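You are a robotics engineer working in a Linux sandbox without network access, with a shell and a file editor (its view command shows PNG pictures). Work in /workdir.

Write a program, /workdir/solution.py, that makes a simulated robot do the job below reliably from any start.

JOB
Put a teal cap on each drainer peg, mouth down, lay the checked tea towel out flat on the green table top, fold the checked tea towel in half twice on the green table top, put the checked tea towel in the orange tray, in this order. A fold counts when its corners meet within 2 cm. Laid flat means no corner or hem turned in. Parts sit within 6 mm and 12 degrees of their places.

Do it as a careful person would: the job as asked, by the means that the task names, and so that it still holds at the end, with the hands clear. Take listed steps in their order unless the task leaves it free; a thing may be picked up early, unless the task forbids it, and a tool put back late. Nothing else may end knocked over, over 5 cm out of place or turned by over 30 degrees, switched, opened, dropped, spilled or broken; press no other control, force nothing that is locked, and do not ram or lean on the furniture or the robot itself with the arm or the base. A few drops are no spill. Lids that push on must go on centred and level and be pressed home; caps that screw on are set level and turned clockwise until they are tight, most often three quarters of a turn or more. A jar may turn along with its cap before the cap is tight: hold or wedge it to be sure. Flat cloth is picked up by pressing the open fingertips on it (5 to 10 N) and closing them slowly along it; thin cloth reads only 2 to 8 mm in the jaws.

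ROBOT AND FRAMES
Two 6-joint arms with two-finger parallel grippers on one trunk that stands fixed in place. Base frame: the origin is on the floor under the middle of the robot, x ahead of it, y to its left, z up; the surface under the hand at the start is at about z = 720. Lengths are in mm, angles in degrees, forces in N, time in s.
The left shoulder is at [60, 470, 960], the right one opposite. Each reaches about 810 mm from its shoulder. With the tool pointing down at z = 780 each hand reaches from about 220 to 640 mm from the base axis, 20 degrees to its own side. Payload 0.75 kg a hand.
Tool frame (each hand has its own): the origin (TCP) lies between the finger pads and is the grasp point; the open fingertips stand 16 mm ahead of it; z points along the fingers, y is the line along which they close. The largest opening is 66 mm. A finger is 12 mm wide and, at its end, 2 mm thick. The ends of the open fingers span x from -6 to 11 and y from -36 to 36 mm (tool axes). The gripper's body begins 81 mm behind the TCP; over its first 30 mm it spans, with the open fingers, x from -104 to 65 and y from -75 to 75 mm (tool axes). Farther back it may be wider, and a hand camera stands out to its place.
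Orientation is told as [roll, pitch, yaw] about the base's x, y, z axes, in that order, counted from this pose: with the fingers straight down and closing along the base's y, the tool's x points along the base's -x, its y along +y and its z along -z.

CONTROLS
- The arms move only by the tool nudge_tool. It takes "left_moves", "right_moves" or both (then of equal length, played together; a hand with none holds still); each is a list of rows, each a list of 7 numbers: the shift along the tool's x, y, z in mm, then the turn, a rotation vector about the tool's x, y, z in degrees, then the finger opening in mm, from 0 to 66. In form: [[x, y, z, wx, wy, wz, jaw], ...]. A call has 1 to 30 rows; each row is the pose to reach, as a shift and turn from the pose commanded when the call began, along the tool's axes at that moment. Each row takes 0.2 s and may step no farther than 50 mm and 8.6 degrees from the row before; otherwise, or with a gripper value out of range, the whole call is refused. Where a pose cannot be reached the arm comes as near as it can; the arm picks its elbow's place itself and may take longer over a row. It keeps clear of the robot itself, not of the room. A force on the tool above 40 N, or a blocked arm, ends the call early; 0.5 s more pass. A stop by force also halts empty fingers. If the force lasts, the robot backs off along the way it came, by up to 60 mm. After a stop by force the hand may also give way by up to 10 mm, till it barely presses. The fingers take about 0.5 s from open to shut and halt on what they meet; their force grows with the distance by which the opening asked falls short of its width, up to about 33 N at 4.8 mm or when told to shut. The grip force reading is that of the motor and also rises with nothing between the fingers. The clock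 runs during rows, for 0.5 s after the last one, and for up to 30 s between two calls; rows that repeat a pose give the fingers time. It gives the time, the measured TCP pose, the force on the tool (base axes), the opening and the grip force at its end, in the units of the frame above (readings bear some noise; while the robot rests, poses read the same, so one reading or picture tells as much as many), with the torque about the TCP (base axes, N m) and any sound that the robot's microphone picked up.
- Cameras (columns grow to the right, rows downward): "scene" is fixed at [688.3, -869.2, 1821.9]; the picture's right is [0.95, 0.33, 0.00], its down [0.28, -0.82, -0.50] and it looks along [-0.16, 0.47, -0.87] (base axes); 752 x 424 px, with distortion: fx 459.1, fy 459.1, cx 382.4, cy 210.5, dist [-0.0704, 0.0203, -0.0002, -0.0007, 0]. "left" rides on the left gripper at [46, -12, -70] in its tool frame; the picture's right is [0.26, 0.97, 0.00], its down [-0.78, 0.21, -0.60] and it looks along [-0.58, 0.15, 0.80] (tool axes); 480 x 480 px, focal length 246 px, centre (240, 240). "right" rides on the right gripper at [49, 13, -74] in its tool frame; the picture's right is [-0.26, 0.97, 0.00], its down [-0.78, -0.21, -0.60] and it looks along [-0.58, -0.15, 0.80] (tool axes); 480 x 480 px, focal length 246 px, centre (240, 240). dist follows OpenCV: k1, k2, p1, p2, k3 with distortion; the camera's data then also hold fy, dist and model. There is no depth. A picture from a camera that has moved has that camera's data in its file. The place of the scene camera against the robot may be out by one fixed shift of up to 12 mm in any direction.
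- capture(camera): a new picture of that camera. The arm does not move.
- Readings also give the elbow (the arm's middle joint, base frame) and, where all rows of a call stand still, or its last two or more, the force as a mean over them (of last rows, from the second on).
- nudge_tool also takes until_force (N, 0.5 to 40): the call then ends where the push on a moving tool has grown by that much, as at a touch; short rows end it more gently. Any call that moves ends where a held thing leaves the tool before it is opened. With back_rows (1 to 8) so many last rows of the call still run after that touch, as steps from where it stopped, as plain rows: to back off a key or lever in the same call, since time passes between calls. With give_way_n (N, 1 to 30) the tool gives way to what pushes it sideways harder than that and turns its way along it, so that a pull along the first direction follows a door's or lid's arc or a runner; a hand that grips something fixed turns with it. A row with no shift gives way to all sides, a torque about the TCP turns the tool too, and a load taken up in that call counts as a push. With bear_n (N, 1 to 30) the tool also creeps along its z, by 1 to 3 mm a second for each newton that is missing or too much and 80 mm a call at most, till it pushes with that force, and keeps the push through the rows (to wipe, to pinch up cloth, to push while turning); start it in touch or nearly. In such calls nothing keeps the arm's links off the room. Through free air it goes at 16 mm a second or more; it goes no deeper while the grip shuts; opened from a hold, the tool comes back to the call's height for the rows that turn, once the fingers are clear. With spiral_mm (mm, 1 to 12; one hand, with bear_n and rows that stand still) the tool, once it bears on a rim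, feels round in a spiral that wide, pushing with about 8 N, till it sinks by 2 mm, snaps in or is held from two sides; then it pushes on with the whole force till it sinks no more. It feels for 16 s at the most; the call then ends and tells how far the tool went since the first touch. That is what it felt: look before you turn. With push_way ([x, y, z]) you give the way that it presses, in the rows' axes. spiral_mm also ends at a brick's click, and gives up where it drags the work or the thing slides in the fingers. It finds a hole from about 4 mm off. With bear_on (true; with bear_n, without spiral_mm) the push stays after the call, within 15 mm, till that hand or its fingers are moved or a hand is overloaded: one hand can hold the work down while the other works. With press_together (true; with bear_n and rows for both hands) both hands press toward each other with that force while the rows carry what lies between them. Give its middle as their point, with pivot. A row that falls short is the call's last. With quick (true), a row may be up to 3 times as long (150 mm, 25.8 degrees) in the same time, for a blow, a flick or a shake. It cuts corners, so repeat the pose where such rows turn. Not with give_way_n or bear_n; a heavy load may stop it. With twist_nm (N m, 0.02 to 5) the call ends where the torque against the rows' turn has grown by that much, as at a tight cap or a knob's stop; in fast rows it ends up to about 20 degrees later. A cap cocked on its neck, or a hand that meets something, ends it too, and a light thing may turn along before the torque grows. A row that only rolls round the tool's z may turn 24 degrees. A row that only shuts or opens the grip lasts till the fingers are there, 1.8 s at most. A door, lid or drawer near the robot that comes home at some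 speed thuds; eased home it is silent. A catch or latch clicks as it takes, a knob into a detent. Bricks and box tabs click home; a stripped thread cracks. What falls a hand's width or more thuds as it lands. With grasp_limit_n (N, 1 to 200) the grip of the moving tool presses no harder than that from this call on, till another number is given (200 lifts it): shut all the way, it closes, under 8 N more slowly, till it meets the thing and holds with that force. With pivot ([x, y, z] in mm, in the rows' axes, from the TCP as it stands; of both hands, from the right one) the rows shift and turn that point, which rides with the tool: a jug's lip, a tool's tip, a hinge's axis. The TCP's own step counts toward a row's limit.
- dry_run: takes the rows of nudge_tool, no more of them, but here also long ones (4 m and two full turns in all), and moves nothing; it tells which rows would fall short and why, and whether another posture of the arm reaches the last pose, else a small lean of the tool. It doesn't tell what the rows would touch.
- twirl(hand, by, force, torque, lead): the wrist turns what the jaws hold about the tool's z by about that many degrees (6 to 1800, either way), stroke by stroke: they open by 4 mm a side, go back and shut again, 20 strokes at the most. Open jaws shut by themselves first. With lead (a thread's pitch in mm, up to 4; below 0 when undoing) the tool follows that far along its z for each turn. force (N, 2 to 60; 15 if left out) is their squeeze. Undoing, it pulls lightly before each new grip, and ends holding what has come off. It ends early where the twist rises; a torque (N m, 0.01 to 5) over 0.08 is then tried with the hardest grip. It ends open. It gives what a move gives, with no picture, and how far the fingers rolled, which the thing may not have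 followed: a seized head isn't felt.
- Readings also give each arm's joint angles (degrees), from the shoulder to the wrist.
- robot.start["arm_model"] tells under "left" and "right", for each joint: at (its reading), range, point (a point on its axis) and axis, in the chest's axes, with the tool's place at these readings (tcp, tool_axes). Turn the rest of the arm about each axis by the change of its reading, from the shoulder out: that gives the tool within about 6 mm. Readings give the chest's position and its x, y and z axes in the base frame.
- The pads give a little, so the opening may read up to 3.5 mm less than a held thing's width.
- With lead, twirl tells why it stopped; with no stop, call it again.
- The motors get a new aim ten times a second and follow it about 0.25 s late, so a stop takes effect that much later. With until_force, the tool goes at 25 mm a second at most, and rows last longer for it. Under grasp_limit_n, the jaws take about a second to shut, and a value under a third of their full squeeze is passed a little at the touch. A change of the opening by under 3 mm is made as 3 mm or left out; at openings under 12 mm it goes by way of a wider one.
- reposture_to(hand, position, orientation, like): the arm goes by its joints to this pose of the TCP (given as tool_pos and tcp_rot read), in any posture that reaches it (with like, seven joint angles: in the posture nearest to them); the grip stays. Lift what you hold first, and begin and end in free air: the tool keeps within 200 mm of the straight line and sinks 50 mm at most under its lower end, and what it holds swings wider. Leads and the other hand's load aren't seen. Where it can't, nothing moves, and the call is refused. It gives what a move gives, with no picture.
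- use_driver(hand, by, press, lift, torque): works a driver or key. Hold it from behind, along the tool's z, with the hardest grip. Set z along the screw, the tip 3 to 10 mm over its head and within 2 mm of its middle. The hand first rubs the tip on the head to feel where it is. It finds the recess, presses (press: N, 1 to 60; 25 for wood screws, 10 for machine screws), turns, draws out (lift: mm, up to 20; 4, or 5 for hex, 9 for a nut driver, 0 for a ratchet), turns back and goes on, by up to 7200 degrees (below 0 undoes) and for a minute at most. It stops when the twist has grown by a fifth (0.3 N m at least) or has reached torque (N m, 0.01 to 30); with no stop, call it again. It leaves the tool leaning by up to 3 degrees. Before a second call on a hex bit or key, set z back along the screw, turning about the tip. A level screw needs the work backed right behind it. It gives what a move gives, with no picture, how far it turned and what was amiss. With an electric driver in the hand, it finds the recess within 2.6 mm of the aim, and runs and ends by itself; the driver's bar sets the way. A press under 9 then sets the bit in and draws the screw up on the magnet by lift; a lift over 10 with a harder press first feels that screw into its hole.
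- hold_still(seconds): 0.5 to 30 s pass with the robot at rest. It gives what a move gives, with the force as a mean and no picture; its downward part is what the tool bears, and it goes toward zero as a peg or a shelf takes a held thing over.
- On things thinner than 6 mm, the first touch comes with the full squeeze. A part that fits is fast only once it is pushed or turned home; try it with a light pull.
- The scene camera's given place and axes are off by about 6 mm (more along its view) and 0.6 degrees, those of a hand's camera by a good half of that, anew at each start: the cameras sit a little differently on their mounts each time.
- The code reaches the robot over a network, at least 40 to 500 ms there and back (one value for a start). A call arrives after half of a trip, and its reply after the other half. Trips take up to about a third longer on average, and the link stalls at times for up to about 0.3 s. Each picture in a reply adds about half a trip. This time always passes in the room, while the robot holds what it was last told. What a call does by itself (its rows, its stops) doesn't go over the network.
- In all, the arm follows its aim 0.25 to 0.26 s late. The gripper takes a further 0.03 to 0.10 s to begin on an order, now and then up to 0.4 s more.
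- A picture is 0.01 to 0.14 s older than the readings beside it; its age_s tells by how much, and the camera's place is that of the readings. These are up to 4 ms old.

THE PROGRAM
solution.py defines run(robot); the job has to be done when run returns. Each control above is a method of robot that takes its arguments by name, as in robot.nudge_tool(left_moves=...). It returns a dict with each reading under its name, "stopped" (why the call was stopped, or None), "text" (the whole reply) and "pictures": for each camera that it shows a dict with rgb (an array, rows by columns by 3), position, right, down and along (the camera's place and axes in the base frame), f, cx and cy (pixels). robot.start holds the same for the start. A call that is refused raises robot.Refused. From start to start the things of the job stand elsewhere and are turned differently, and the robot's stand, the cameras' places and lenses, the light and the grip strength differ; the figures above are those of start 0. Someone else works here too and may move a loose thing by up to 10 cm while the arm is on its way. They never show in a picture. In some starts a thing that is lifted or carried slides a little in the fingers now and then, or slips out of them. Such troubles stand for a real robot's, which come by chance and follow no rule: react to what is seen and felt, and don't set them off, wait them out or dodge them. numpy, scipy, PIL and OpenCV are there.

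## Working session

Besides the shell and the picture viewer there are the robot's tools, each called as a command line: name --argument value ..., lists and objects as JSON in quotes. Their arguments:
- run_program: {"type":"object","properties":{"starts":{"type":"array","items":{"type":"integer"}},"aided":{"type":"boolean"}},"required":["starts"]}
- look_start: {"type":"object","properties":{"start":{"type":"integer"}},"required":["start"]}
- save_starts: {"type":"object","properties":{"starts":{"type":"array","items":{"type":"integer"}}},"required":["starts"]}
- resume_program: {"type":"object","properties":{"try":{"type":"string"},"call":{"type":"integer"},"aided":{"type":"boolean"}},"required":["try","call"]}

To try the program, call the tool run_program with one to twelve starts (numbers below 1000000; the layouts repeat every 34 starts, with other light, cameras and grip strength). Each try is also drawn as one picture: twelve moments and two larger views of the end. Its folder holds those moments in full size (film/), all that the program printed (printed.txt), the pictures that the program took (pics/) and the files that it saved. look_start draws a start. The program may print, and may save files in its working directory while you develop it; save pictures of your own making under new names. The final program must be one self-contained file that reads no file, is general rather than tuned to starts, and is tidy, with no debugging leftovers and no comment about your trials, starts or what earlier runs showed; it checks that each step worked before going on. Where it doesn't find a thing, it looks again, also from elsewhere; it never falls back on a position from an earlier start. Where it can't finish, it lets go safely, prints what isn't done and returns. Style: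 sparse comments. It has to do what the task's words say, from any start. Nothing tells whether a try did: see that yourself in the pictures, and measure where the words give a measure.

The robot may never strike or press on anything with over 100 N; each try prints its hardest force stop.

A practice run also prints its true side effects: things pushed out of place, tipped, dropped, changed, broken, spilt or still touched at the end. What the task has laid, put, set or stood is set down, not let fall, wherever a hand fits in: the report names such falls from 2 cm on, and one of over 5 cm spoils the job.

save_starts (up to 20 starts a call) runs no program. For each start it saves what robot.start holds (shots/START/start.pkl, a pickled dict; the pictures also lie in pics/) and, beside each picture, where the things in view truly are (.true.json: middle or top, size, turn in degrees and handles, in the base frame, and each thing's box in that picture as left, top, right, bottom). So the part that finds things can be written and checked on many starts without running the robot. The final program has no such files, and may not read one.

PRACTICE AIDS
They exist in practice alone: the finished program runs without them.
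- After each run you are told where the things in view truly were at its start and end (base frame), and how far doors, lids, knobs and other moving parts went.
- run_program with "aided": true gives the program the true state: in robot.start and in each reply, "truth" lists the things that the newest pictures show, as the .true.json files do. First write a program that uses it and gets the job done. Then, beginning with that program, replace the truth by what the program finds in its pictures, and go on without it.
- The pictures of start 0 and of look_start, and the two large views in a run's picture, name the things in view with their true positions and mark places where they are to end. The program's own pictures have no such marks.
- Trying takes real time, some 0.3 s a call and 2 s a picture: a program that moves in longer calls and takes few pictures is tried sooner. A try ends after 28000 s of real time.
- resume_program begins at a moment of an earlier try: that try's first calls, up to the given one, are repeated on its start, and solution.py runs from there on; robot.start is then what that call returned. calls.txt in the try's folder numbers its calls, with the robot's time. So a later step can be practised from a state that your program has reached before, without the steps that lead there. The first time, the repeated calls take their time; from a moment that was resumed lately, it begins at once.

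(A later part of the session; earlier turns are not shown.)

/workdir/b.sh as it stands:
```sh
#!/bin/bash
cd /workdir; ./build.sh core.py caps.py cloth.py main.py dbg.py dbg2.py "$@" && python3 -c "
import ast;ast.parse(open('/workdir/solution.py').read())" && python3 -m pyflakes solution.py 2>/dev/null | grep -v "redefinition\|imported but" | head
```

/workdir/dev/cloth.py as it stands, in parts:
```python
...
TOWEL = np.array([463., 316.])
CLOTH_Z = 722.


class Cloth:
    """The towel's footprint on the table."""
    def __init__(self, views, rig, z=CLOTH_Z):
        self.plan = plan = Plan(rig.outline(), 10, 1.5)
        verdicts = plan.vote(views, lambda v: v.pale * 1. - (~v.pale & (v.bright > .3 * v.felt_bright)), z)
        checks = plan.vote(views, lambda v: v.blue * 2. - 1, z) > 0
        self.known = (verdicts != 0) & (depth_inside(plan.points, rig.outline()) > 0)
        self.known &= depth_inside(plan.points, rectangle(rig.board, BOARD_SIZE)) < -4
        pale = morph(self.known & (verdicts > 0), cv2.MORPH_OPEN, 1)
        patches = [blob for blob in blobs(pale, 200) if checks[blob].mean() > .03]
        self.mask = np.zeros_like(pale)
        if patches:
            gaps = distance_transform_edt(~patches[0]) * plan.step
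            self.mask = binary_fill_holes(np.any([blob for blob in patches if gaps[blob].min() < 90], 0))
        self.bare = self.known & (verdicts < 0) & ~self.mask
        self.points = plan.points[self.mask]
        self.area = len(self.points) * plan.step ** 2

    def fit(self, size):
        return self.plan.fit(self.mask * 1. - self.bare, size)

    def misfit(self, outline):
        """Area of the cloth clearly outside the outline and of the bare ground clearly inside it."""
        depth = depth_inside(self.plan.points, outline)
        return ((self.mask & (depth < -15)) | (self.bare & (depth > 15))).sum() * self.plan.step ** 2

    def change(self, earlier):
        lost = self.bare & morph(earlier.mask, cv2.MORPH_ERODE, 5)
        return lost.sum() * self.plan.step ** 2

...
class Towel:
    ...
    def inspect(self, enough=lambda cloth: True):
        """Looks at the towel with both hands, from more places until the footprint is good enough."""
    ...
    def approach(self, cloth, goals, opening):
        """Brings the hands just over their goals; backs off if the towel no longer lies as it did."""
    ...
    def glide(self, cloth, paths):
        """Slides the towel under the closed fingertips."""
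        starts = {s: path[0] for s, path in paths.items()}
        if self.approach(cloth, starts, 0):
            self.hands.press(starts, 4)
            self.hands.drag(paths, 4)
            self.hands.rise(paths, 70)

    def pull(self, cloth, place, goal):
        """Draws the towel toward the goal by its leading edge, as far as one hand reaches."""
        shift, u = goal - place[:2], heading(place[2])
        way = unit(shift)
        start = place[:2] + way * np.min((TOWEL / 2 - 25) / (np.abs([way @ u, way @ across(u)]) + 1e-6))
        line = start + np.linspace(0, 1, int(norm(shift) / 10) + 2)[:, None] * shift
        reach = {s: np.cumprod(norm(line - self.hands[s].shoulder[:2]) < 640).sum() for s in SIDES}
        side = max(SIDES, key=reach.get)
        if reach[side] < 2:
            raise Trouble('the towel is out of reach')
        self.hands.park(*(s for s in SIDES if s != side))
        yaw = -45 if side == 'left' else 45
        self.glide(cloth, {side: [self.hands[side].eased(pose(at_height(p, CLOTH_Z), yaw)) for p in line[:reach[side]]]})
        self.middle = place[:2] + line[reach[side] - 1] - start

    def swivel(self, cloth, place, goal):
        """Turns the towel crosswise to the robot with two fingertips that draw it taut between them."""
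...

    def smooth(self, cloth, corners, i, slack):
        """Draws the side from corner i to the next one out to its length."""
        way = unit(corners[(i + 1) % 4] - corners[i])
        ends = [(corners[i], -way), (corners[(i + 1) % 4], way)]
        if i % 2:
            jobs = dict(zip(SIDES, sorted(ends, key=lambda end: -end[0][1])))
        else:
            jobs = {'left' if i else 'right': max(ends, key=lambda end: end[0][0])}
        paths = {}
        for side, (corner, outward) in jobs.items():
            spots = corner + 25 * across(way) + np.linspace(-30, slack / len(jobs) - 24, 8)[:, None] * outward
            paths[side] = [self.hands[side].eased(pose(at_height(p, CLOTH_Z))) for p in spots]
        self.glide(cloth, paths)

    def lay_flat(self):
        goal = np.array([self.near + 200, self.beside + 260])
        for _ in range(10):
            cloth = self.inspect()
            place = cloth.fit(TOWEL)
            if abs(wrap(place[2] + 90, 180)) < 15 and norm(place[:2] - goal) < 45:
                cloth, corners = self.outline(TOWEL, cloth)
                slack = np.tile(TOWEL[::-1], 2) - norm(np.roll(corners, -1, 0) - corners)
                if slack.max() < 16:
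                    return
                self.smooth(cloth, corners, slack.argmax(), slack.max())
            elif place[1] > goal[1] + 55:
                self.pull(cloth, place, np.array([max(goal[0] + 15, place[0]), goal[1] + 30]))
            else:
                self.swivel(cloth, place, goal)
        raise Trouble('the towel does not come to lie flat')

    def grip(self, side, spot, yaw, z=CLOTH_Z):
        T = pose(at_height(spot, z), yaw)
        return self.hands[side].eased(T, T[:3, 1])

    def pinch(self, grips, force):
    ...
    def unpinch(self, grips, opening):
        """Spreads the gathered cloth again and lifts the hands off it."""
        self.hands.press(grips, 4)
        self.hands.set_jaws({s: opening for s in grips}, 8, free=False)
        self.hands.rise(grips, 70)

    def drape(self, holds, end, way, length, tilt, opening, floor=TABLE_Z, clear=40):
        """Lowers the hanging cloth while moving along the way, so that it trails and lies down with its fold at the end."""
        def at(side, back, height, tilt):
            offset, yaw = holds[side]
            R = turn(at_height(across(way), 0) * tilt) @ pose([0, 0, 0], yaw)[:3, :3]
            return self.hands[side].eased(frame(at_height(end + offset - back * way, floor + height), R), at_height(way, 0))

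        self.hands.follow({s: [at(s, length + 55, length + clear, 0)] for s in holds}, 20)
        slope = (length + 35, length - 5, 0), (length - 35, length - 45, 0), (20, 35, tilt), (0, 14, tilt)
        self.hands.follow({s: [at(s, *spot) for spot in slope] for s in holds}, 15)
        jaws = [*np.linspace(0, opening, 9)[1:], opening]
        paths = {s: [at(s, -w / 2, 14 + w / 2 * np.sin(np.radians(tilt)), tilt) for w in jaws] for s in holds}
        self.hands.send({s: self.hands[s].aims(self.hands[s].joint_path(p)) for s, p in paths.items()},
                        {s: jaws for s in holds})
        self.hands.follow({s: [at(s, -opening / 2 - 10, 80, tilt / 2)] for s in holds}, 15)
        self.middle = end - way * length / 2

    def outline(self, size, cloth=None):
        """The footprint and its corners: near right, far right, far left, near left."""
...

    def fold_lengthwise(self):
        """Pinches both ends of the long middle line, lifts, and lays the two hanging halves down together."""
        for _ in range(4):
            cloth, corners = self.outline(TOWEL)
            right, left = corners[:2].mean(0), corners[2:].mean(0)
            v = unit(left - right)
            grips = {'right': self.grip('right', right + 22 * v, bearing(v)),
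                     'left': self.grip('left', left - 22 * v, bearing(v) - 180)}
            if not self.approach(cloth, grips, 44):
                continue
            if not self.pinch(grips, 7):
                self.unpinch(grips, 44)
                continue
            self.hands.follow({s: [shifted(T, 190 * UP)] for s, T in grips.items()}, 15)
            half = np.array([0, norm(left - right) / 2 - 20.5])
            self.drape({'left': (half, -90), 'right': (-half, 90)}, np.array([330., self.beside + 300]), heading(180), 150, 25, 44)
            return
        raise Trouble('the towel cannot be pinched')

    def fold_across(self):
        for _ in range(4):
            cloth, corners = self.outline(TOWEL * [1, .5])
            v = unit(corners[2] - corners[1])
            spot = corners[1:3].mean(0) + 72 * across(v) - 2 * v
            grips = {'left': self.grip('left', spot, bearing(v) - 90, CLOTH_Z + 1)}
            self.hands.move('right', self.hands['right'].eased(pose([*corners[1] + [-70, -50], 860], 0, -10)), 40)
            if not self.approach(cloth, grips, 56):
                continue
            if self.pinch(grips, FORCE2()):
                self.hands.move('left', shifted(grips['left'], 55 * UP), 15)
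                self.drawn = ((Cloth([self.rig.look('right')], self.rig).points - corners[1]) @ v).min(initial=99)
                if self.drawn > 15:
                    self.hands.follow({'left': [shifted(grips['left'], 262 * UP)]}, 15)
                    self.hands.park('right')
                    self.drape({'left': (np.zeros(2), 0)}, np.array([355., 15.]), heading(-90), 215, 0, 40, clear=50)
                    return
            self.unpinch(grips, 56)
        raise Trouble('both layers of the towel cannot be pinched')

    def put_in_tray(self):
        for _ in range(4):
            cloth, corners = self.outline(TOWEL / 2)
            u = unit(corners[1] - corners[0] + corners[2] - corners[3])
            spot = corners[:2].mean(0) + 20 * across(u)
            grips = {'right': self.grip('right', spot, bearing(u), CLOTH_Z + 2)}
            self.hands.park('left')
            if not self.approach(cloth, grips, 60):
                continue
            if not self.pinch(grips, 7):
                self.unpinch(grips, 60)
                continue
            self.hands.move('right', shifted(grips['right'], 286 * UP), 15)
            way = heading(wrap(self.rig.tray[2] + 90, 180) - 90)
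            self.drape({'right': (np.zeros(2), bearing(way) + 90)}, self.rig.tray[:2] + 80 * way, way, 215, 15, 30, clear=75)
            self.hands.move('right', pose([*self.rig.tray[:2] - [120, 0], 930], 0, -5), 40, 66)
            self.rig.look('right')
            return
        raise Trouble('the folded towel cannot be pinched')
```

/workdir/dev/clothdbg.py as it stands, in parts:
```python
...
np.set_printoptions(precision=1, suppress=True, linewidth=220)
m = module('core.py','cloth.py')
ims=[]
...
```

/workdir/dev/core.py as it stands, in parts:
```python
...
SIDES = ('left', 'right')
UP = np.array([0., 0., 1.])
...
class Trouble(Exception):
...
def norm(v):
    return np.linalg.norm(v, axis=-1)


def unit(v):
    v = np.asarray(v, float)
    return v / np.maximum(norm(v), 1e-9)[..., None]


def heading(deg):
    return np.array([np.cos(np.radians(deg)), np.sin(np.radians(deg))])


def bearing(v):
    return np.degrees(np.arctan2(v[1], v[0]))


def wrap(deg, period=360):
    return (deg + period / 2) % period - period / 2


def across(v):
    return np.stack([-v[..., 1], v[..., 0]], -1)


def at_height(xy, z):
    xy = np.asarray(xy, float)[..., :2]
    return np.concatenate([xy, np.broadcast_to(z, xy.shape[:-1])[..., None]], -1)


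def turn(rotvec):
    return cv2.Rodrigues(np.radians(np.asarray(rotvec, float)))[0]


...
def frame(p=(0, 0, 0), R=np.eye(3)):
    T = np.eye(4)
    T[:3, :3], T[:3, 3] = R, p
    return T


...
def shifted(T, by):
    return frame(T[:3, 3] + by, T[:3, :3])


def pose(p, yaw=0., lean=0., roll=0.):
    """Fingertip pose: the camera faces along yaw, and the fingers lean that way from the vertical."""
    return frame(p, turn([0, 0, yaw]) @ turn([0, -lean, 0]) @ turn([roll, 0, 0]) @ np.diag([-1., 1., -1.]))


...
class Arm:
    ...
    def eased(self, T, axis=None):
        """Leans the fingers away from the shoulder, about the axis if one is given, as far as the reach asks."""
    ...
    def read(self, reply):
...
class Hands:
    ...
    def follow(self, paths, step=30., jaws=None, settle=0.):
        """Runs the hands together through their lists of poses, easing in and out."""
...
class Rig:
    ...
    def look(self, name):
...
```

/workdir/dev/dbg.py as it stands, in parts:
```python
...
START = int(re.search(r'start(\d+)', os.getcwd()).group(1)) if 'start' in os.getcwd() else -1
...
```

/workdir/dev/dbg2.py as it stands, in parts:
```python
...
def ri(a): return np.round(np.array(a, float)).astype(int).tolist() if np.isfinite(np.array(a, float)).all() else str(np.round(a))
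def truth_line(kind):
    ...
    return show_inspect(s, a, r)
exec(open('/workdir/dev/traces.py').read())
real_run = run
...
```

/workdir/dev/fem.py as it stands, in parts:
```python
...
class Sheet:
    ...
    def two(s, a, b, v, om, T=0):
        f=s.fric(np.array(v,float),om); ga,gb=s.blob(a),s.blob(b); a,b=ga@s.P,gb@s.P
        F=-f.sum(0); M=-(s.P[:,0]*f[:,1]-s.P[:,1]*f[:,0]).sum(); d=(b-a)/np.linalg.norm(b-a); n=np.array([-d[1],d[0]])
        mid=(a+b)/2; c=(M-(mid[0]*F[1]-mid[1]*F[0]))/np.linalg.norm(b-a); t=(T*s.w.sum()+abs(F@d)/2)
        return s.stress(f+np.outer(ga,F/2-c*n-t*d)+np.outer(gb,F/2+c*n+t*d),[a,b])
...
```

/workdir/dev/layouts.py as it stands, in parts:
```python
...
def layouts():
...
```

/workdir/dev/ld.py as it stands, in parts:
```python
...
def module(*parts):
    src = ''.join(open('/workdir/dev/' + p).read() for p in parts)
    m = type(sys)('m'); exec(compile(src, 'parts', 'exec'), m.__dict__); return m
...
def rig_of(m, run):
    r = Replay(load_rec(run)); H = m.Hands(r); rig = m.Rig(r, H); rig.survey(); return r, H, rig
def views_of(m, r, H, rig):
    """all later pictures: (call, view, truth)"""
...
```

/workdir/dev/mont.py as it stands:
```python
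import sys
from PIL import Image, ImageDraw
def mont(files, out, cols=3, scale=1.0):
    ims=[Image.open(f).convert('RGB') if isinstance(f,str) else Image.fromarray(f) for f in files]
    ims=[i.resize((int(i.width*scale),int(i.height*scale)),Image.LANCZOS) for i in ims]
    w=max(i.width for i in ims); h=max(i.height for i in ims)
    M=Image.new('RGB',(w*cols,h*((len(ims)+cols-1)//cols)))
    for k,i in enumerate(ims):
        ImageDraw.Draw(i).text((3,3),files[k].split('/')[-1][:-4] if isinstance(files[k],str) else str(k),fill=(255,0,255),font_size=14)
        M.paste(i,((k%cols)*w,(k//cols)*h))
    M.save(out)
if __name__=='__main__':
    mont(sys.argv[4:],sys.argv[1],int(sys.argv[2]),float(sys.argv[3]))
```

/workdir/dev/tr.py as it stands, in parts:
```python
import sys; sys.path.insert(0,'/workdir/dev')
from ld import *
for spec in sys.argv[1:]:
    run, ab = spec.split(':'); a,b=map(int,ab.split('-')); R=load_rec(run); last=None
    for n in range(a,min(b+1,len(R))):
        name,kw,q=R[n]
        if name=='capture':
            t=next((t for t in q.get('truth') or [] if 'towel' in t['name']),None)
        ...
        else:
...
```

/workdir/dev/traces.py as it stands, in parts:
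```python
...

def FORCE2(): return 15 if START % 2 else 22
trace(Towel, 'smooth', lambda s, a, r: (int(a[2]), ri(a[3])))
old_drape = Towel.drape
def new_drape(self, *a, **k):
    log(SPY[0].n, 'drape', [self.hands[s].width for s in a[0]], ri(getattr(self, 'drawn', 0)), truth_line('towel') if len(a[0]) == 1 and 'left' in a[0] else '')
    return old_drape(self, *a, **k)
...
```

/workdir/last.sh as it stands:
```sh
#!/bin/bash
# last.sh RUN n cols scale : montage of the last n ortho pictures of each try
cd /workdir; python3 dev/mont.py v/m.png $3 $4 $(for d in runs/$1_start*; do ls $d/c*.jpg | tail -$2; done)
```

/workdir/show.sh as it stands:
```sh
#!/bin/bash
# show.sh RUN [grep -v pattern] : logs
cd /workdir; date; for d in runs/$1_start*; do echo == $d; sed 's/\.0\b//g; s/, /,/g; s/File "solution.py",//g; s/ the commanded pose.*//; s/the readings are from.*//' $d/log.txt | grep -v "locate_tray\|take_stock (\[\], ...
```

```bash
cd /workdir/dev && cat > sw.py <<'EOF'
from fem import *; from layouts import layouts
S=Sheet(463,316)
def R(a): a=np.radians(a); return np.array([[np.cos(a),-np.sin(a)],[np.sin(a),np.cos(a)]])
def ev(c,th,goal,a,b,prof,T=.1):
    out=[];reach=[0,0];xmin=1e3
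    for t in np.linspace(0.02,.98,9):
        ang=th+t*(90-th); f,df=prof(t); p=c+f*(goal-c); v=R(-ang)@((goal-c)*df)
        out.append(int(S.two(a,b,v,np.radians(90-th),T)[0]))
        A,B=p+R(ang)@a,p+R(ang)@b
        reach=np.maximum(reach,[np.linalg.norm(A-[60,-470]),np.linalg.norm(B-[60,470])]); xmin=min(xmin,A[0],B[0])
    return out,reach.round().astype(int).tolist(),int(xmin)
lin=lambda t:(t,1); early=lambda t:(1-(1-t)**2,2*(1-t))
for s,near,bes,c,th in [layouts()[i] for i in (0,2,4,13,17,19,20,31)]:
    goal=np.array([near+200,bes+330.])
    for ay,b in ((-130,[160,110]),(-130,[170,40]),(-100,[170,100])):
        ax=max(-170,(280-c[0]+np.sin(np.radians(th))*ay)/np.cos(np.radians(th)))
        print(s,int(ax),ay,b,*[ev(c,th,goal,np.array([ax,ay]),np.array(b),p) for p in (early,)], max(ev(c,th,goal,np.array([ax,ay]),np.array(b),lin)[0]))
print('strip'); S=Sheet(463,158,10)
for a in (110,130,150,170): print(a,S.two([a,0],[-a,0],[0,0],.01,.05)[0].round())
EOF
python3 sw.py
```

```text
0 -170 -130 [160, 110] ([318, 256, 199, 150, 118, 145, 188, 208, 300], [644, 549], 293) 341
0 -170 -130 [170, 40] ([291, 230, 173, 134, 145, 186, 213, 224, 238], [644, 589], 293) 301
0 -170 -100 [170, 100] ([317, 257, 200, 148, 111, 124, 161, 189, 194], [621, 562], 289) 294
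2 -82 -130 [160, 110] ([369, 282, 207, 235, 317, 376, 409, 415, 395], [699, 546], 284) 497
2 -82 -130 [170, 40] ([341, 255, 185, 251, 307, 347, 369, 370, 354], [699, 558], 284) 425
2 -92 -100 [170, 100] ([294, 235, 172, 178, 257, 318, 358, 375, 367], [706, 556], 282) 424
4 -70 -130 [160, 110] ([389, 311, 240, 275, 342, 393, 423, 434, 424], [709, 518], 285) 485
4 -70 -130 [170, 40] ([359, 280, 230, 283, 328, 361, 381, 385, 375], [709, 542], 285) 422
4 -76 -100 [170, 100] ([263, 215, 178, 248, 310, 360, 394, 410, 409], [685, 530], 284) 436
13 -106 -130 [160, 110] ([338, 269, 209, 182, 246, 295, 326, 339, 333], [647, 510], 285) 381
13 -106 -130 [170, 40] ([307, 238, 178, 216, 257, 289, 308, 315, 308], [647, 552], 285) 344
13 -105 -100 [170, 100] ([267, 215, 162, 168, 228, 276, 311, 329, 330], [626, 524], 284) 348
17 -170 -130 [160, 110] ([130, 115, 151, 199, 231, 248, 248, 236, 308], [644, 627], 334) 327
17 -170 -130 [170, 40] ([131, 149, 188, 219, 240, 250, 249, 238, 244], [644, 665], 334) 299
17 -170 -100 [170, 100] ([127, 111, 121, 160, 196, 218, 225, 217, 197], [620, 640], 332) 295
19 -170 -130 [160, 110] ([223, 162, 132, 114, 160, 211, 236, 235, 300], [644, 618], 317) 346
19 -170 -130 [170, 40] ([201, 147, 133, 145, 193, 227, 243, 241, 236], [644, 647], 317) 311
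19 -170 -100 [170, 100] ([232, 169, 130, 113, 124, 172, 206, 214, 197], [633, 630], 318) 295
20 -158 -130 [160, 110] ([185, 154, 137, 120, 162, 219, 250, 253, 270], [645, 516], 283) 358
20 -158 -130 [170, 40] ([169, 150, 138, 141, 194, 232, 253, 254, 235], [645, 548], 283) 318
20 -155 -100 [170, 100] ([193, 149, 134, 118, 127, 183, 222, 236, 224], [654, 528], 282) 304
31 -140 -130 [160, 110] ([246, 181, 139, 137, 216, 269, 294, 292, 264], [664, 571], 282) 403
31 -140 -130 [170, 40] ([223, 160, 142, 180, 231, 266, 283, 280, 260], [664, 590], 282) 350
31 -146 -100 [170, 100] ([252, 187, 133, 114, 157, 216, 250, 259, 243], [692, 582], 281) 339
strip
110 246.0
130 167.0
150 102.0
170 80.0
```

```bash
cd /workdir/dev && cat clothdbg.py; cat > chg.py <<'EOF'
from ld import *
m=module('core.py','caps.py','cloth.py'); ims=[]
for spec in sys.argv[1:]:
    run,calls=spec.split(':'); r,H,rig=rig_of(m,run); V={n:v for n,v,t in views_of(m,r,H,rig)}
    for c in calls.split(','):
        a,b=map(int,c.split('-'))
        A=m.Cloth([V[a-2],V[a-1],V[a]],rig); B=m.Cloth([V[b-2],V[b-1],V[b]],rig)
        im=np.zeros(A.mask.shape+(3,),np.uint8); im[B.bare]=(0,90,0); im[B.mask]=(200,200,200); im[B.bare&A.mask]=(0,0,255); im[B.mask&A.bare]=(255,0,0)
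        im=im.transpose(1,0,2)[::-1,::-1][:,:480]; print(B.change(A))
        cv2.imwrite(f'/workdir/v/t{len(ims)}.png',np.ascontiguousarray(im)); ims.append(f'/workdir/v/t{len(ims)}.png')
        for k in (2,1,0):
            v=V[b-k]; x=np.clip(v.rgb*(90/v.felt_bright),0,255).astype(np.uint8); bare=~v.pale&(v.bright>.3*v.felt_bright)&~v.hidden&~v.green; x[bare]=x[bare]*.5+(127,0,0)
            cv2.imwrite(f'/workdir/v/t{len(ims)}.png',cv2.resize(x[...,::-1],(480,400))); ims.append(f'/workdir/v/t{len(ims)}.png')
os.system('python3 /workdir/dev/mont.py /workdir/v/m.png 4 .7 '+' '.join(ims))
EOF
python3 chg.py 022_start26:130-135 022_start22:144-149
```

```text
import sys; sys.path.insert(0,'/workdir/dev')
from ld import *
np.set_printoptions(precision=1, suppress=True, linewidth=220)
m = module('core.py','cloth.py')
ims=[]
for spec in sys.argv[1:]:
    run, calls = spec.split(':'); calls=[int(c) for c in calls.split(',')]
    r,H,rig = rig_of(m,run)
    r.R=r.R[:max(calls)+1]
    for n,v,truth in views_of(m,r,H,rig):
        if n not in calls: continue
        im=np.clip(v.rgb*(90/v.felt_bright),0,255).astype(np.uint8).copy(); 
        im[v.pale,0]//=2; im[v.hidden]//=3
        print(run,n,v.name,v.felt_bright, m.Cloth([v],rig).area)
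        ims.append(cv2.resize(im,(400,400)))
while len(ims)%3: ims.append(ims[0]*0)
cv2.imwrite('v/m.png',np.vstack([np.hstack(ims[i:i+3]) for i in range(0,len(ims),3)])[...,::-1])
3622.5
3316.5
```

View /workdir/v/m.png

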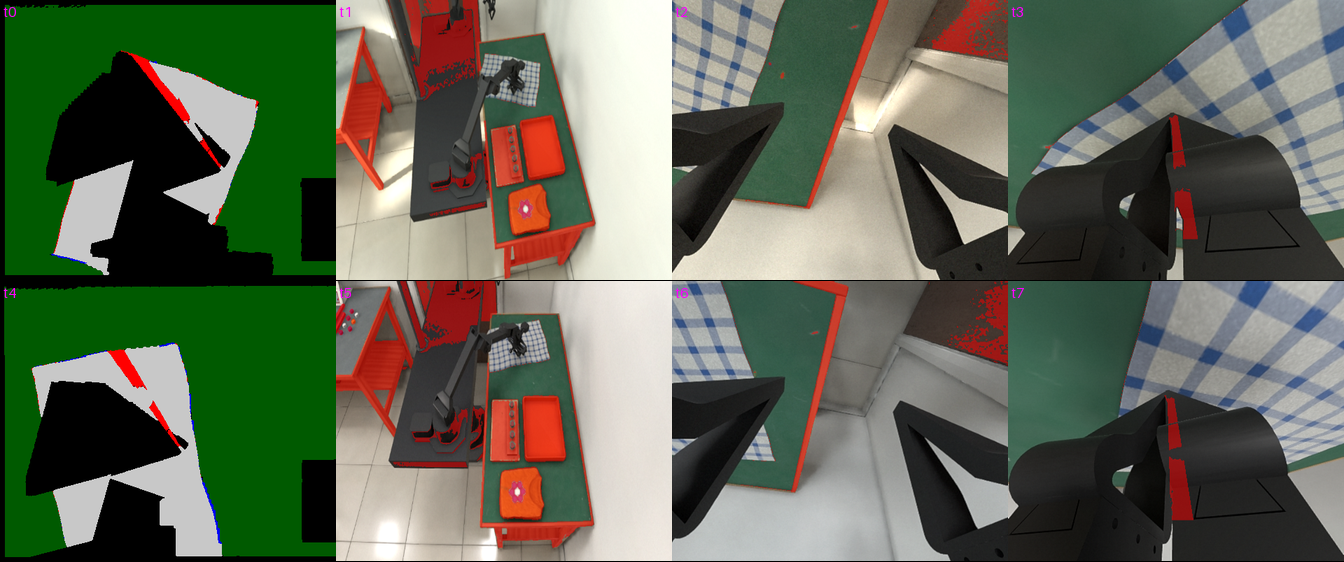

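```bash
cd /workdir/dev && cp cloth.py cloth_v1.py && python3 - <<'EOF'
s=open('cloth.py').read()
s=s.replace("lambda v: v.pale * 1. - (~v.pale & (v.bright > .3 * v.felt_bright))","lambda v: np.where(v.pale, 1., -1. * (v.green | v.wood | v.orange))")
a=s.index("    def misfit("); b=s.index("    def change(")
s=s[:a]+s[b:]
a=s.index("    def pull("); b=s.index("    def smooth(")
s=s[:a]+'''    def swivel(self, cloth, place, goal, spot):
        """Turns and shifts the towel to the goal with two fingertips that draw it taut between them."""
        t = np.linspace(0, 1, 30)[:, None]
        angles = place[2] + t[:, 0] * (goal[2] - place[2])
        u, centres = heading(angles).T, place[:2] + t * (1.5 - t / 2) * (goal[:2] - place[:2])
        paths = {}
        for side, k in zip(SIDES, (1, -1)):
            tracks = [centres + k * (1 + .02 * t) * (along * u + spot[1] * across(u)) for along in np.arange(spot[0], 20, -5)]
            tracks = [p for p in tracks if p[:, 0].min() > NEAREST and norm(p - self.hands[side].shoulder[:2]).max() < 700]
            if not tracks:
                raise Trouble('the towel is out of reach')
            paths[side] = [self.hands[side].eased(pose(at_height(p, CLOTH_Z), angle - angles.mean()))
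                           for p, angle in zip(tracks[0], angles)]
        self.glide(cloth, paths)
        self.middle = goal[:2]

'''+s[b:]
a=s.index("    def lay_flat("); b=s.index("    def grip(")
s=s[:a]+'''    def lay_flat(self):
        goal = np.array([self.near + 200, self.beside + 325, 90])
        for _ in range(8):
            cloth = self.inspect()
            place = cloth.fit(TOWEL)
            place[2] = wrap(place[2] - 50, 180) + 50
            if abs(place[2] - 90) > 15 or norm(place[:2] - goal[:2]) > 40:
                self.swivel(cloth, place, goal, (170, 100 if place[2] < 90 else -100))
                continue
            cloth, corners = self.outline(TOWEL, cloth)
            slack = np.tile(TOWEL[::-1], 2) - norm(np.roll(corners, -1, 0) - corners)
            if slack.max() < 20:
                return
            self.smooth(cloth, corners, slack.argmax(), slack.max())
        raise Trouble('the towel does not come to lie flat')

'''+s[b:]
s=s.replace('''    def grip(self, side, spot, yaw, z=CLOTH_Z):
        T = pose(at_height(spot, z), yaw)''','''    def grip(self, side, spot, yaw, lean=0., z=CLOTH_Z):
        T = pose(at_height(spot, z), yaw, lean)''')
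s=s.replace('''            offset, yaw = holds[side]
            R = turn(at_height(across(way), 0) * tilt) @ pose([0, 0, 0], yaw)[:3, :3]
            return self.hands[side].eased(frame(at_height(end + offset - back * way, floor + height), R), at_height(way, 0))
''','''            offset, yaw, lean = holds[side]
            R = turn(at_height(across(way), 0) * tilt) @ pose([0, 0, 0], yaw, lean)[:3, :3]
            return self.hands[side].eased(frame(at_height(end + offset - back * way, floor + height), R))
''')
s=s.replace("    def drape(",'''    def lift(self, grips, height):
        self.hands.follow({s: [self.hands[s].eased(shifted(T, h * UP)) for h in np.linspace(40, height, 4)]
                           for s, T in grips.items()}, 15)

    def drape(''')
a=s.index("    def fold_lengthwise("); b=s.index("    def put_in_tray(")
s=s[:a]+'''    def fold_lengthwise(self):
        """Pinches both ends of the long middle line, lifts, and lays the two hanging halves down together."""
        for _ in range(4):
            cloth, corners = self.outline(TOWEL)
            v = unit(unit(corners[2] - corners[0]) + unit(corners[3] - corners[1]))
            centre = corners.mean(0) - 2.5 * across(v)
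            half = (corners[2:] - corners[:2]).mean(0) @ v / 2 - 22
            grips = {s: self.grip(s, centre + k * half * v, bearing(v) - 90 - 90 * k) for s, k in zip(SIDES, (1, -1))}
            if not self.approach(cloth, grips, 44):
                continue
            if not self.pinch(grips, 7):
                self.unpinch(grips, 44)
                continue
            self.lift(grips, 190)
            holds = {s: (np.array([0, k * (half + 1.5)]), -90 * k, 0) for s, k in zip(SIDES, (1, -1))}
            self.drape(holds, np.array([self.near + 165, self.beside + 295]), heading(180), 150, 25, 44)
            return
        raise Trouble('the towel cannot be pinched')

    def fold_across(self):
        goal = np.array([self.near + 250, 5, 18])
        for _ in range(6):
            cloth = self.inspect()
            place = cloth.fit(STRIP)
            place[2] = wrap(place[2] - 45, 180) + 45
            if abs(place[2] - goal[2]) > 20 or norm(place[:2] - goal[:2]) > 40:
                self.swivel(cloth, place, goal, (140, 35))
                continue
            cloth, corners = self.outline(STRIP, cloth)
            u = unit(corners[1] - corners[0] + corners[2] - corners[3])
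            half = (corners[2:] - corners[:2]).mean(0) @ across(u) / 2 - MARGIN2()
            face, lean = STYLE2()
            grips = {s: self.grip(s, corners.mean(0) + k * half * across(u), bearing(u) + face * k, lean, CLOTH_Z + 1)
                     for s, k in zip(SIDES, (1, -1))}
            if not self.approach(cloth, grips, OPEN2()):
                continue
            if not self.pinch(grips, FORCE2()):
                self.unpinch(grips, OPEN2())
                continue
            self.lift(grips, 255)
            holds = {s: (np.array([0, k * (half + 1)]), face * k, lean) for s, k in zip(SIDES, (1, -1))}
            self.drape(holds, np.array([330., 0.]), heading(180), 215, 25, 44)
            return
        raise Trouble('the folded towel cannot be pinched')

'''+s[b:]
s=s.replace("bearing(u), CLOTH_Z + 2)","bearing(u), 0, CLOTH_Z + 2)").replace("bearing(way) + 90)}","bearing(way) + 90, 0)}")
s=s.replace("CLOTH_Z = 722.\n","STRIP = TOWEL * [1, .5]\nCLOTH_Z = 722.\nNEAREST = 278.\n")
s=s.replace('''        for _ in range(4):
            cloth, corners = self.outline(TOWEL / 2)
''','''        self.outline(TOWEL / 2); return
        for _ in range(4):
            cloth, corners = self.outline(TOWEL / 2)
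''')
open('cloth.py','w').write(s)
t=open('traces.py').read()
t=t.replace("def FORCE2(): return 15 if START % 2 else 22\n","""FIRST = 1
def FORCE2(): return 15
def OPEN2(): return 56
def MARGIN2(): return 20
def STYLE2(): return (90, -15) if START % 2 else (-90, 30)
""")
t=t.replace(", ri(getattr(self, 'drawn', 0)), truth_line('towel') if len(a[0]) == 1 and 'left' in a[0] else '')",", (self.rig.look('scene'), truth_line('towel'))[1])")
open('traces.py','w').write(t)
EOF
cd .. && ./b.sh
```

```text
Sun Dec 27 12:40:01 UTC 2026
```

run_program --starts '[2,4,19,31]' --aided true

```text
start 2: the program ran to its end; ended at 38 s after 24 calls; force stops 0; side effects: none; picture: runs/024_start2/film.png
truly, at the start (base frame, mm): teal bottle cap middle [285.0, -468.0, 734.0], turned -90.0 degrees; teal bottle cap middle [275.0, -409.0, 734.0], turned -40.0 degrees; teal bottle cap middle [285.0, -350.0, 734.0], turned 10.0 degrees; teal bottle cap middle [275.0, -291.0, 734.0], turned 60.0 degrees; teal bottle cap middle [285.0, -232.0, 734.0], turned 110.0 degrees; checked tea towel middle [403.0, 267.0, 720.0], its own corners [[173.0, 186.0, 658.0], [566.0, 47.0, 722.0], [672.0, 346.0, 721.0], [231.0, 474.0, 698.0]], 100% lying open; green table top top [498.0, -150.0, 720.0], turned -90.0 degrees; orange tray top [563.0, -350.0, 724.0], turned 0.0 degrees; cap drainer middle [370.0, -350.0, 746.0], turned 0.0 degrees; draining board middle [328.0, -350.0, 724.0], turned 0.0 degrees; orange tray middle [563.0, -350.0, 735.0], turned 0.0 degrees; folded yellow t-shirt middle [421.0, -638.0, 751.0], turned -89.0 degrees; folded yellow t-shirt middle [419.0, -635.0, 730.0], turned -91.0 degrees
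truly, at the end (base frame, mm): teal bottle cap middle [285.0, -468.0, 734.0], turned -90.0 degrees; teal bottle cap middle [275.0, -409.0, 734.0], turned -40.0 degrees; teal bottle cap middle [285.0, -350.0, 734.0], turned 10.0 degrees; teal bottle cap middle [275.0, -291.0, 734.0], turned 60.0 degrees; teal bottle cap middle [285.0, -232.0, 734.0], turned 110.0 degrees; checked tea towel middle [403.0, 267.0, 720.0], its own corners [[173.0, 186.0, 658.0], [566.0, 47.0, 722.0], [672.0, 346.0, 721.0], [231.0, 474.0, 698.0]], 100% lying open; green table top top [498.0, -150.0, 720.0], turned -90.0 degrees; orange tray top [563.0, -350.0, 724.0], turned 0.0 degrees; cap drainer middle [370.0, -350.0, 746.0], turned 0.0 degrees; draining board middle [328.0, -350.0, 724.0], turned 0.0 degrees; orange tray middle [563.0, -350.0, 735.0], turned 0.0 degrees

start 4: the program ran to its end; ended at 231 s after 97 calls; force stops 0; side effects: tea towel is still touched; picture: runs/024_start4/film.png
truly, at the start (base frame, mm): teal bottle cap middle [285.0, -468.0, 734.0], turned -90.0 degrees; teal bottle cap middle [275.0, -409.0, 734.0], turned -40.0 degrees; teal bottle cap middle [285.0, -350.0, 734.0], turned 10.0 degrees; teal bottle cap middle [275.0, -291.0, 734.0], turned 60.0 degrees; teal bottle cap middle [285.0, -232.0, 734.0], turned 110.0 degrees; checked tea towel middle [380.0, 229.0, 718.0], its own corners [[182.0, 112.0, 643.0], [569.0, 32.0, 722.0], [635.0, 342.0, 721.0], [182.0, 421.0, 712.0]], 97% lying open; green table top top [498.0, -150.0, 720.0], turned -90.0 degrees; orange tray top [563.0, -350.0, 724.0], turned 0.0 degrees; cap drainer middle [370.0, -350.0, 746.0], turned 0.0 degrees; draining board middle [328.0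, -350.0, 724.0], turned 0.0 degrees; orange tray middle [563.0, -350.0, 735.0], turned 0.0 degrees; folded yellow t-shirt middle [421.0, -638.0, 751.0], turned -89.0 degrees; folded yellow t-shirt middle [419.0, -635.0, 730.0], turned -91.0 degrees
truly, at the end (base frame, mm): teal bottle cap middle [285.0, -468.0, 734.0], turned -90.0 degrees; teal bottle cap middle [275.0, -409.0, 734.0], turned -40.0 degrees; teal bottle cap middle [285.0, -350.0, 734.0], turned 10.0 degrees; teal bottle cap middle [275.0, -291.0, 734.0], turned 60.0 degrees; teal bottle cap middle [285.0, -232.0, 734.0], turned 110.0 degrees; checked tea towel middle [587.0, 0.0, 883.0], its own corners [[567.0, -51.0, 755.0], [591.0, -68.0, 787.0], [589.0, -54.0, 757.0], [569.0, -48.0, 759.0]], 7% lying open; green table top top [498.0, -150.0, 720.0], turned -90.0 degrees; orange tray top [563.0, -350.0, 724.0], turned 0.0 degrees; orange tray middle [563.0, -350.0, 735.0], turned 0.0 degrees; cap drainer middle [370.0, -350.0, 746.0], turned 0.0 degrees

start 19: the program ran to its end; ended at 147 s after 75 calls; force stops 0; side effects: none; picture: runs/024_start19/film.png
truly, at the start (base frame, mm): teal bottle cap middle [335.0, -518.0, 734.0], turned -90.0 degrees; teal bottle cap middle [325.0, -459.0, 734.0], turned -40.0 degrees; teal bottle cap middle [335.0, -400.0, 734.0], turned 10.0 degrees; teal bottle cap middle [325.0, -341.0, 734.0], turned 60.0 degrees; teal bottle cap middle [335.0, -282.0, 734.0], turned 110.0 degrees; checked tea towel middle [497.0, 201.0, 721.0], its own corners [[252.0, 48.0, 721.0], [714.0, 34.0, 722.0], [735.0, 350.0, 721.0], [273.0, 364.0, 721.0]], 100% lying open; green table top top [548.0, -200.0, 720.0], turned -90.0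 degrees; orange tray top [613.0, -400.0, 724.0], turned 0.0 degrees; draining board middle [378.0, -400.0, 724.0], turned 0.0 degrees; cap drainer middle [420.0, -400.0, 746.0], turned 0.0 degrees
truly, at the end (base frame, mm): teal bottle cap middle [335.0, -518.0, 734.0], turned -90.0 degrees; teal bottle cap middle [325.0, -459.0, 734.0], turned -40.0 degrees; teal bottle cap middle [335.0, -400.0, 734.0], turned 10.0 degrees; teal bottle cap middle [325.0, -341.0, 734.0], turned 60.0 degrees; teal bottle cap middle [335.0, -282.0, 734.0], turned 110.0 degrees; checked tea towel middle [515.0, 10.0, 722.0], its own corners [[311.0, -139.0, 721.0], [744.0, 15.0, 724.0], [756.0, 20.0, 721.0], [323.0, -135.0, 721.0]], 52% lying open; green table top top [548.0, -200.0, 720.0], turned -90.0 degrees; orange tray top [613.0, -400.0, 724.0], turned 0.0 degrees; cap drainer middle [420.0, -400.0, 746.0], turned 0.0 degrees; draining board middle [378.0, -400.0, 724.0], turned 0.0 degrees; orange tray middle [613.0, -400.0, 735.0], turned 0.0 degrees

start 31: the program ran to its end; ended at 199 s after 113 calls; force stops 0; side effects: tea towel is still touched; picture: runs/024_start31/film.png
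truly, at the start (base frame, mm): teal bottle cap middle [285.0, -468.0, 734.0], turned -90.0 degrees; teal bottle cap middle [275.0, -409.0, 734.0], turned -40.0 degrees; teal bottle cap middle [285.0, -350.0, 734.0], turned 10.0 degrees; teal bottle cap middle [275.0, -291.0, 734.0], turned 60.0 degrees; teal bottle cap middle [285.0, -232.0, 734.0], turned 110.0 degrees; checked tea towel middle [446.0, 260.0, 721.0], its own corners [[182.0, 140.0, 720.0], [639.0, 66.0, 722.0], [701.0, 376.0, 721.0], [245.0, 450.0, 721.0]], 100% lying open; green table top top [498.0, -150.0, 720.0], turned -90.0 degrees; orange tray top [563.0, -350.0, 724.0], turned 0.0 degrees; cap drainer middle [370.0, -350.0, 746.0], turned 0.0 degrees; draining board middle [328.0, -350.0, 724.0], turned 0.0 degrees; orange tray middle [563.0, -350.0, 735.0], turned 0.0 degrees; folded yellow t-shirt middle [421.0, -638.0, 751.0], turned -89.0 degrees; folded yellow t-shirt middle [419.0, -635.0, 730.0], turned -91.0 degrees
truly, at the end (base frame, mm): teal bottle cap middle [275.0, -409.0, 734.0], turned -40.0 degrees; teal bottle cap middle [285.0, -350.0, 734.0], turned 10.0 degrees; teal bottle cap middle [275.0, -291.0, 734.0], turned 60.0 degrees; teal bottle cap middle [285.0, -232.0, 734.0], turned 110.0 degrees; checked tea towel middle [591.0, 0.0, 878.0], its own corners [[575.0, -67.0, 756.0], [609.0, -73.0, 790.0], [599.0, -64.0, 758.0], [591.0, -66.0, 761.0]], 7% lying open; green table top top [498.0, -150.0, 720.0], turned -90.0 degrees; orange tray top [563.0, -350.0, 724.0], turned 0.0 degrees; orange tray middle [563.0, -350.0, 735.0], turned 0.0 degrees; cap drainer middle [370.0, -350.0, 746.0], turned 0.0 degrees
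```

```bash
cd /workdir && ./show.sh 024; ./last.sh 024 5 5 .5
```

```text
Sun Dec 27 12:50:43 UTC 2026
== runs/024_start19
24 inspect area 1525 [[252,48,721],[714,34,722],[735,350,721],[273,364,721]] open 1.00 top 723 pairs [317,317,462,462,570,551]
38 inspect area 1483 [[615,-164,721],[622,296,722],[306,309,721],[301,-147,721]] open 1.00 top 724 pairs [314,316,460,456,565,547]
38 outline [[305,-146],[617,-164],[625,296],[309,309]]
42 inspect area 1486 [[615,-164,721],[622,296,722],[306,309,721],[301,-147,721]] open 1.00 top 724 pairs [314,316,460,456,565,547]
42 outline [[305,-146],[617,-164],[625,295],[309,309]]
   !! 50 nudge_tool ['stopped in row 8 (left hand): the held thing left the tool;
52 pinch [(2.1,[3,-2,2,9]),(2.3,[2,1,1,10])]
53 drape [2.1,2.1] [[462,-164,763],[473,297,763],[472,309,761],[460,-152,761]] open 0.10 top 919 pairs [12,12,461,461,473,449]
62 inspect area 756 [[568,-195,721],[571,268,724],[570,280,721],[568,-182,721]] open 0.52 top 736 pairs [13,12,463,462,475,450]
75 inspect area 753 [[311,-139,721],[744,15,724],[756,20,721],[323,-135,721]] open 0.52 top 736 pairs [13,13,460,460,473,447]
75 outline [[314,-139],[758,20],[724,167],[282,14]]
 "<string>",line 19,in new_follow | line 288,in follow | aims[side] = self[side].aims(self[side].joint_path(poses)) | line 225,in joint_path | raise Trouble('the %s hand cannot reach %s' % (self.side,T[:3,3].round())) | <run_path>.Trouble: the right 
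== runs/024_start2
24 inspect area 1342 [[173,186,658],[566,47,722],[672,346,721],[231,474,698]] open 1.00 top 725 pairs [296,317,422,460,528,543]
[0].t,truth_line('towel')) | line 1234,in run | step() | line 1083,in lay_flat | self.swivel(cloth,place,goal,(170,100 if place[2] < 90 else -100)) | line 1056,in swivel | raise Trouble('the towel is out of reach') | <run_path>.Trouble: the towel is 
== runs/024_start31
24 inspect area 1410 [[182,140,720],[639,66,722],[701,376,721],[245,450,721]] open 1.00 top 723 pairs [316,316,463,462,570,550]
37 inspect area 1502 [[559,-116,721],[570,343,722],[254,356,721],[244,-95,721]] open 1.00 top 730 pairs [316,316,459,451,562,546]
45 inspect area 1481 [[559,-116,721],[570,343,722],[254,356,721],[244,-95,721]] open 1.00 top 730 pairs [316,316,459,451,562,546]
45 outline [[252,-95],[562,-118],[579,340],[265,355]]
53 inspect area 1481 [[559,-116,721],[570,343,722],[254,356,721],[244,-95,721]] open 1.00 top 730 pairs [316,316,459,451,562,546]
53 outline [[252,-95],[562,-118],[579,340],[265,355]]
64 pinch [(3.2,[1,1,2,17]),(2.7,[-1,-1,-1,8])]
65 drape [2.4,2.7] [[403,-116,764],[424,344,763],[421,356,762],[400,-104,762]] open 0.12 top 919 pairs [13,12,460,460,472,449]
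74 inspect area 753 [[521,-137,721],[511,325,723],[508,337,721],[522,-125,721]] open 0.53 top 736 pairs [12,13,462,462,474,450]
87 inspect area 923 [[251,-139,721],[686,10,723],[697,16,721],[263,-136,721]] open 0.52 top 736 pairs [12,13,460,460,472,447]
99 inspect area 754 [[251,-139,721],[686,10,723],[697,16,721],[263,-136,721]] open 0.52 top 736 pairs [12,13,460,460,472,447]
99 outline [[258,-140],[704,14],[664,155],[221,2]]
110 pinch [(6.8,[3,-3,3,16]),(4.9,[1,-2,1,16])]
111 drape [2.7,4.3] [[470,-54,749],[474,-43,776],[469,-38,750],[472,-46,752]] open 0.06 top 986 pairs [9,27,29,9,16,24]
e "<string>",line 19,in new_follow | line 288,in follow | aims[side] = self[side].aims(self[side].joint_path(poses)) | line 225,in joint_path | raise Trouble('the %s hand cannot reach %s' % (self.side,T[:3,3].round())) | <run_path>.Trouble: the left 
== runs/024_start4
24 inspect area 1245 [[182,112,643],[569,32,722],[635,342,721],[182,421,712]] open 0.97 top 725 pairs [317,317,403,460,514,549]
37 inspect area 1385 [[549,-110,721],[563,353,722],[247,352,722],[237,-54,721]] open 0.95 top 753 pairs [317,316,463,406,552,521]
37 outline [[245,-51],[554,-105],[573,353],[256,356]]
45 smooth (3,56)
49 inspect area 1485 [[551,-110,721],[566,352,722],[251,374,721],[235,-86,721]] open 1.00 top 723 pairs [317,316,462,460,569,549]
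49 outline [[242,-84],[554,-107],[575,354],[260,377]]
53 inspect area 1487 [[551,-110,721],[566,352,722],[251,374,721],[235,-86,721]] open 1.00 top 723 pairs [317,316,462,460,569,549]
53 outline [[242,-84],[555,-107],[576,353],[260,377]]
61 pinch [(1.8,[3,-1,3,16]),(2.2,[1,1,1,9])]
62 drape [1.8,2.2] [[391,-98,760],[440,333,783],[411,369,765],[390,-92,760]] open 0.14 top 917 pairs [6,50,434,462,467,429]
71 inspect area 749 [[521,-137,722],[511,309,724],[515,333,721],[519,-128,721]] open 0.52 top 737 pairs [9,25,446,461,470,437]
84 inspect area 749 [[255,-137,722],[679,14,724],[700,16,721],[264,-133,721]] open 0.52 top 736 pairs [10,21,450,461,471,440]
84 outline [[265,-133],[709,19],[668,165],[229,20]]
94 pinch [(2.8,[3,-1,5,19]),(3.6,[2,1,3,18])]
95 drape [2.6,3.6] [[455,-55,750],[491,-39,776],[483,-39,750],[456,-50,753]] open 0.08 top 986 pairs [6,27,47,29,32,43]
e "<string>",line 19,in new_follow | line 288,in follow | aims[side] = self[side].aims(self[side].joint_path(poses)) | line 225,in joint_path | raise Trouble('the %s hand cannot reach %s' % (self.side,T[:3,3].round())) | <run_path>.Trouble: the left 
```

View /workdir/v/m.png

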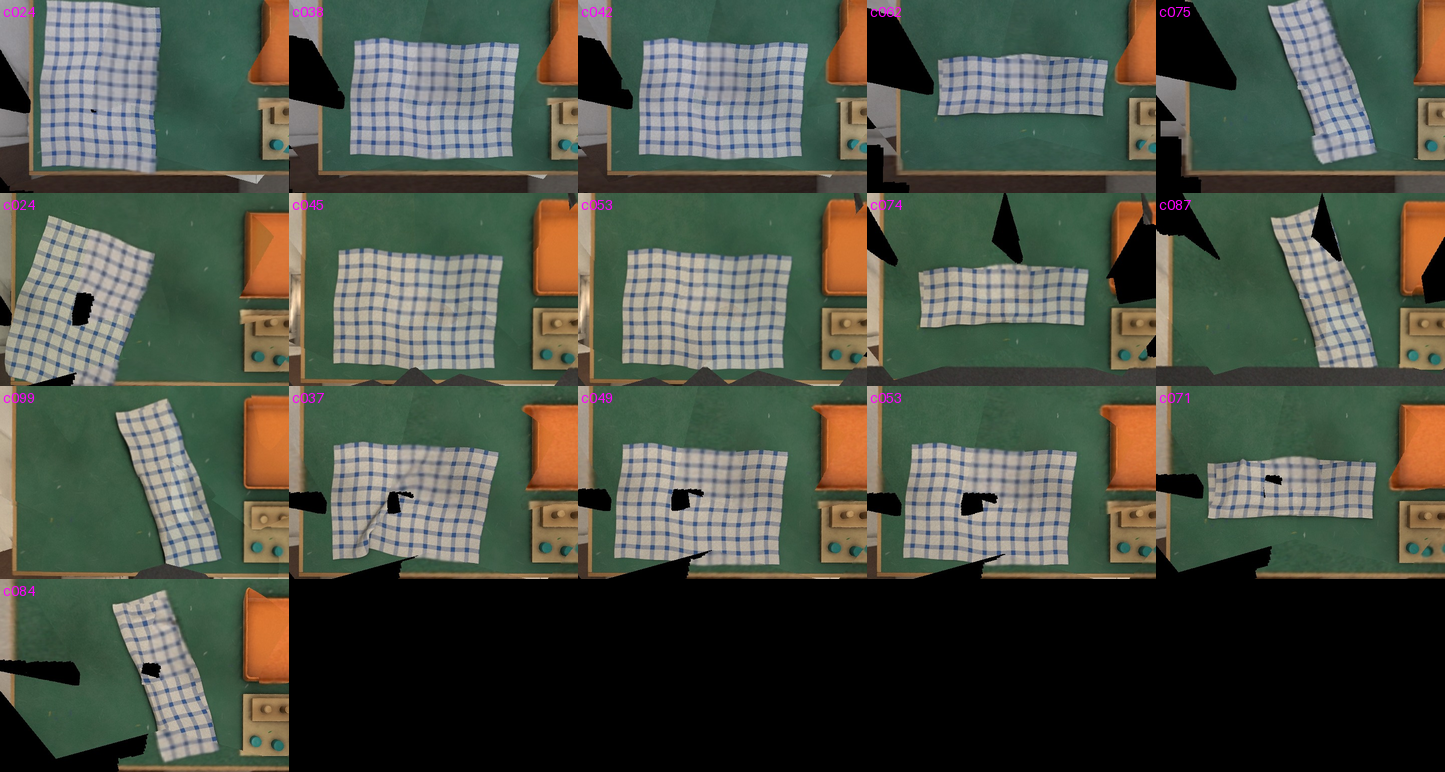

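```bash
cd /workdir
python3 dev/tr.py 024_start4:54-66; ls runs/024_start4 runs/024_start4/pics | tr '\n' ' ' | cut -c1-1500
```

```text
54 112.4 ('l', 19, [416, 341, 767], 43.7, 2.1) ('r', 19, [396, -64, 769], 44.0, 3.9)
55     [[551, -110, 721], [566, 352, 722], [251, 374, 721], [235, -86, 721]] top 723.0
58 117.4 ('l', 5, [415, 343, 746], 43.7, 3.1) ('r', 5, [395, -66, 749], 44.0, 2.3)
59 118.6 ('r', 2, [395, -67, 746], 44.0, -0.4)
60 121.2 ('l', 8, [417, 343, 738], 44.0, 15.9) ('r', 8, [396, -67, 736], 44.0, 9.3)
61 140.4 ('l', 10, [421, 341, 738], 1.8, 12.4) ('r', 10, [396, -66, 736], 2.2, 8.1)
62 144.3 ('l', 14, [411, 338, 920], 1.8, -5.3) ('r', 14, [391, -66, 917], 2.2, -5.7)
63     [[391, -98, 760], [440, 333, 783], [411, 369, 765], [390, -92, 760]] top 917.0
64 148.1 ('l', 11, [573, 299, 926], 1.8, -2.8) ('r', 11, [567, -107, 926], 2.2, -1.8)
65 153.2 ('l', 20, [389, 314, 751], 1.8, 2.3) ('r', 20, [373, -98, 753], 2.2, 2.6)
66 156.0 ('l', 9, [362, 320, 756], 43.8, -4.0) ('r', 9, [346, -110, 751], 44.4, -4.6)
runs/024_start4: c024.jpg c037.jpg c049.jpg c053.jpg c071.jpg c084.jpg calls.txt film film.png log.txt pics printed.txt rec.pkl solution.py  runs/024_start4/pics: 000_left.json 000_left.png 000_right.json 000_right.png 000_scene.json 000_scene.png 002_scene.json 002_scene.png 003_right.json 003_right.png 004_left.json 004_left.png 006_left.json 006_left.png 008_right.json 008_right.png 010_left.json 010_left.png 012_right.json 012_right.png 014_left.json 014_left.png 015_right.json 015_right.png 019_left.json 019_left.png 020_right.json 020_right.png 023_left.json 023_left.png 024_right.json 024_right.png 025_scene.json 025_scene.png 028_scene.json 028_scene.png 029_left.json 029_left.png 030_right.json 030_right.png 033_scene.json 033_scene.png 034_left.json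 034_left.png 035_right.json 035_right.png 045_scene.json 045_scene.png 046_left.json 046_left.png 047_right.json 047_right.png 050_scene.json 050_scene.png 051_left.json 051_left.png 052_right.json 052_right.png 060_scene.json 060_scene.png 061_left.json 061_left.png 062_right.json 062_right.png 065_scene.json 065_scene.png 066_left.json 066_left.png 067_right.json 067_right.png 070_scene.json 070_scene.png 071_left.json 071_left.png 072_right.json 072_right.png 080_scene.json 080_scene.png 088_scene.json 088_scene.png 089_left.json 089_left.png 090_right.json 090_right.png 092_scene.json 092_scene.png 093_left.json 093_left.png 094_right.json 094_right.png 102_scene.json 102_scene.png 103_left.json 103_left.png 104_righ
```

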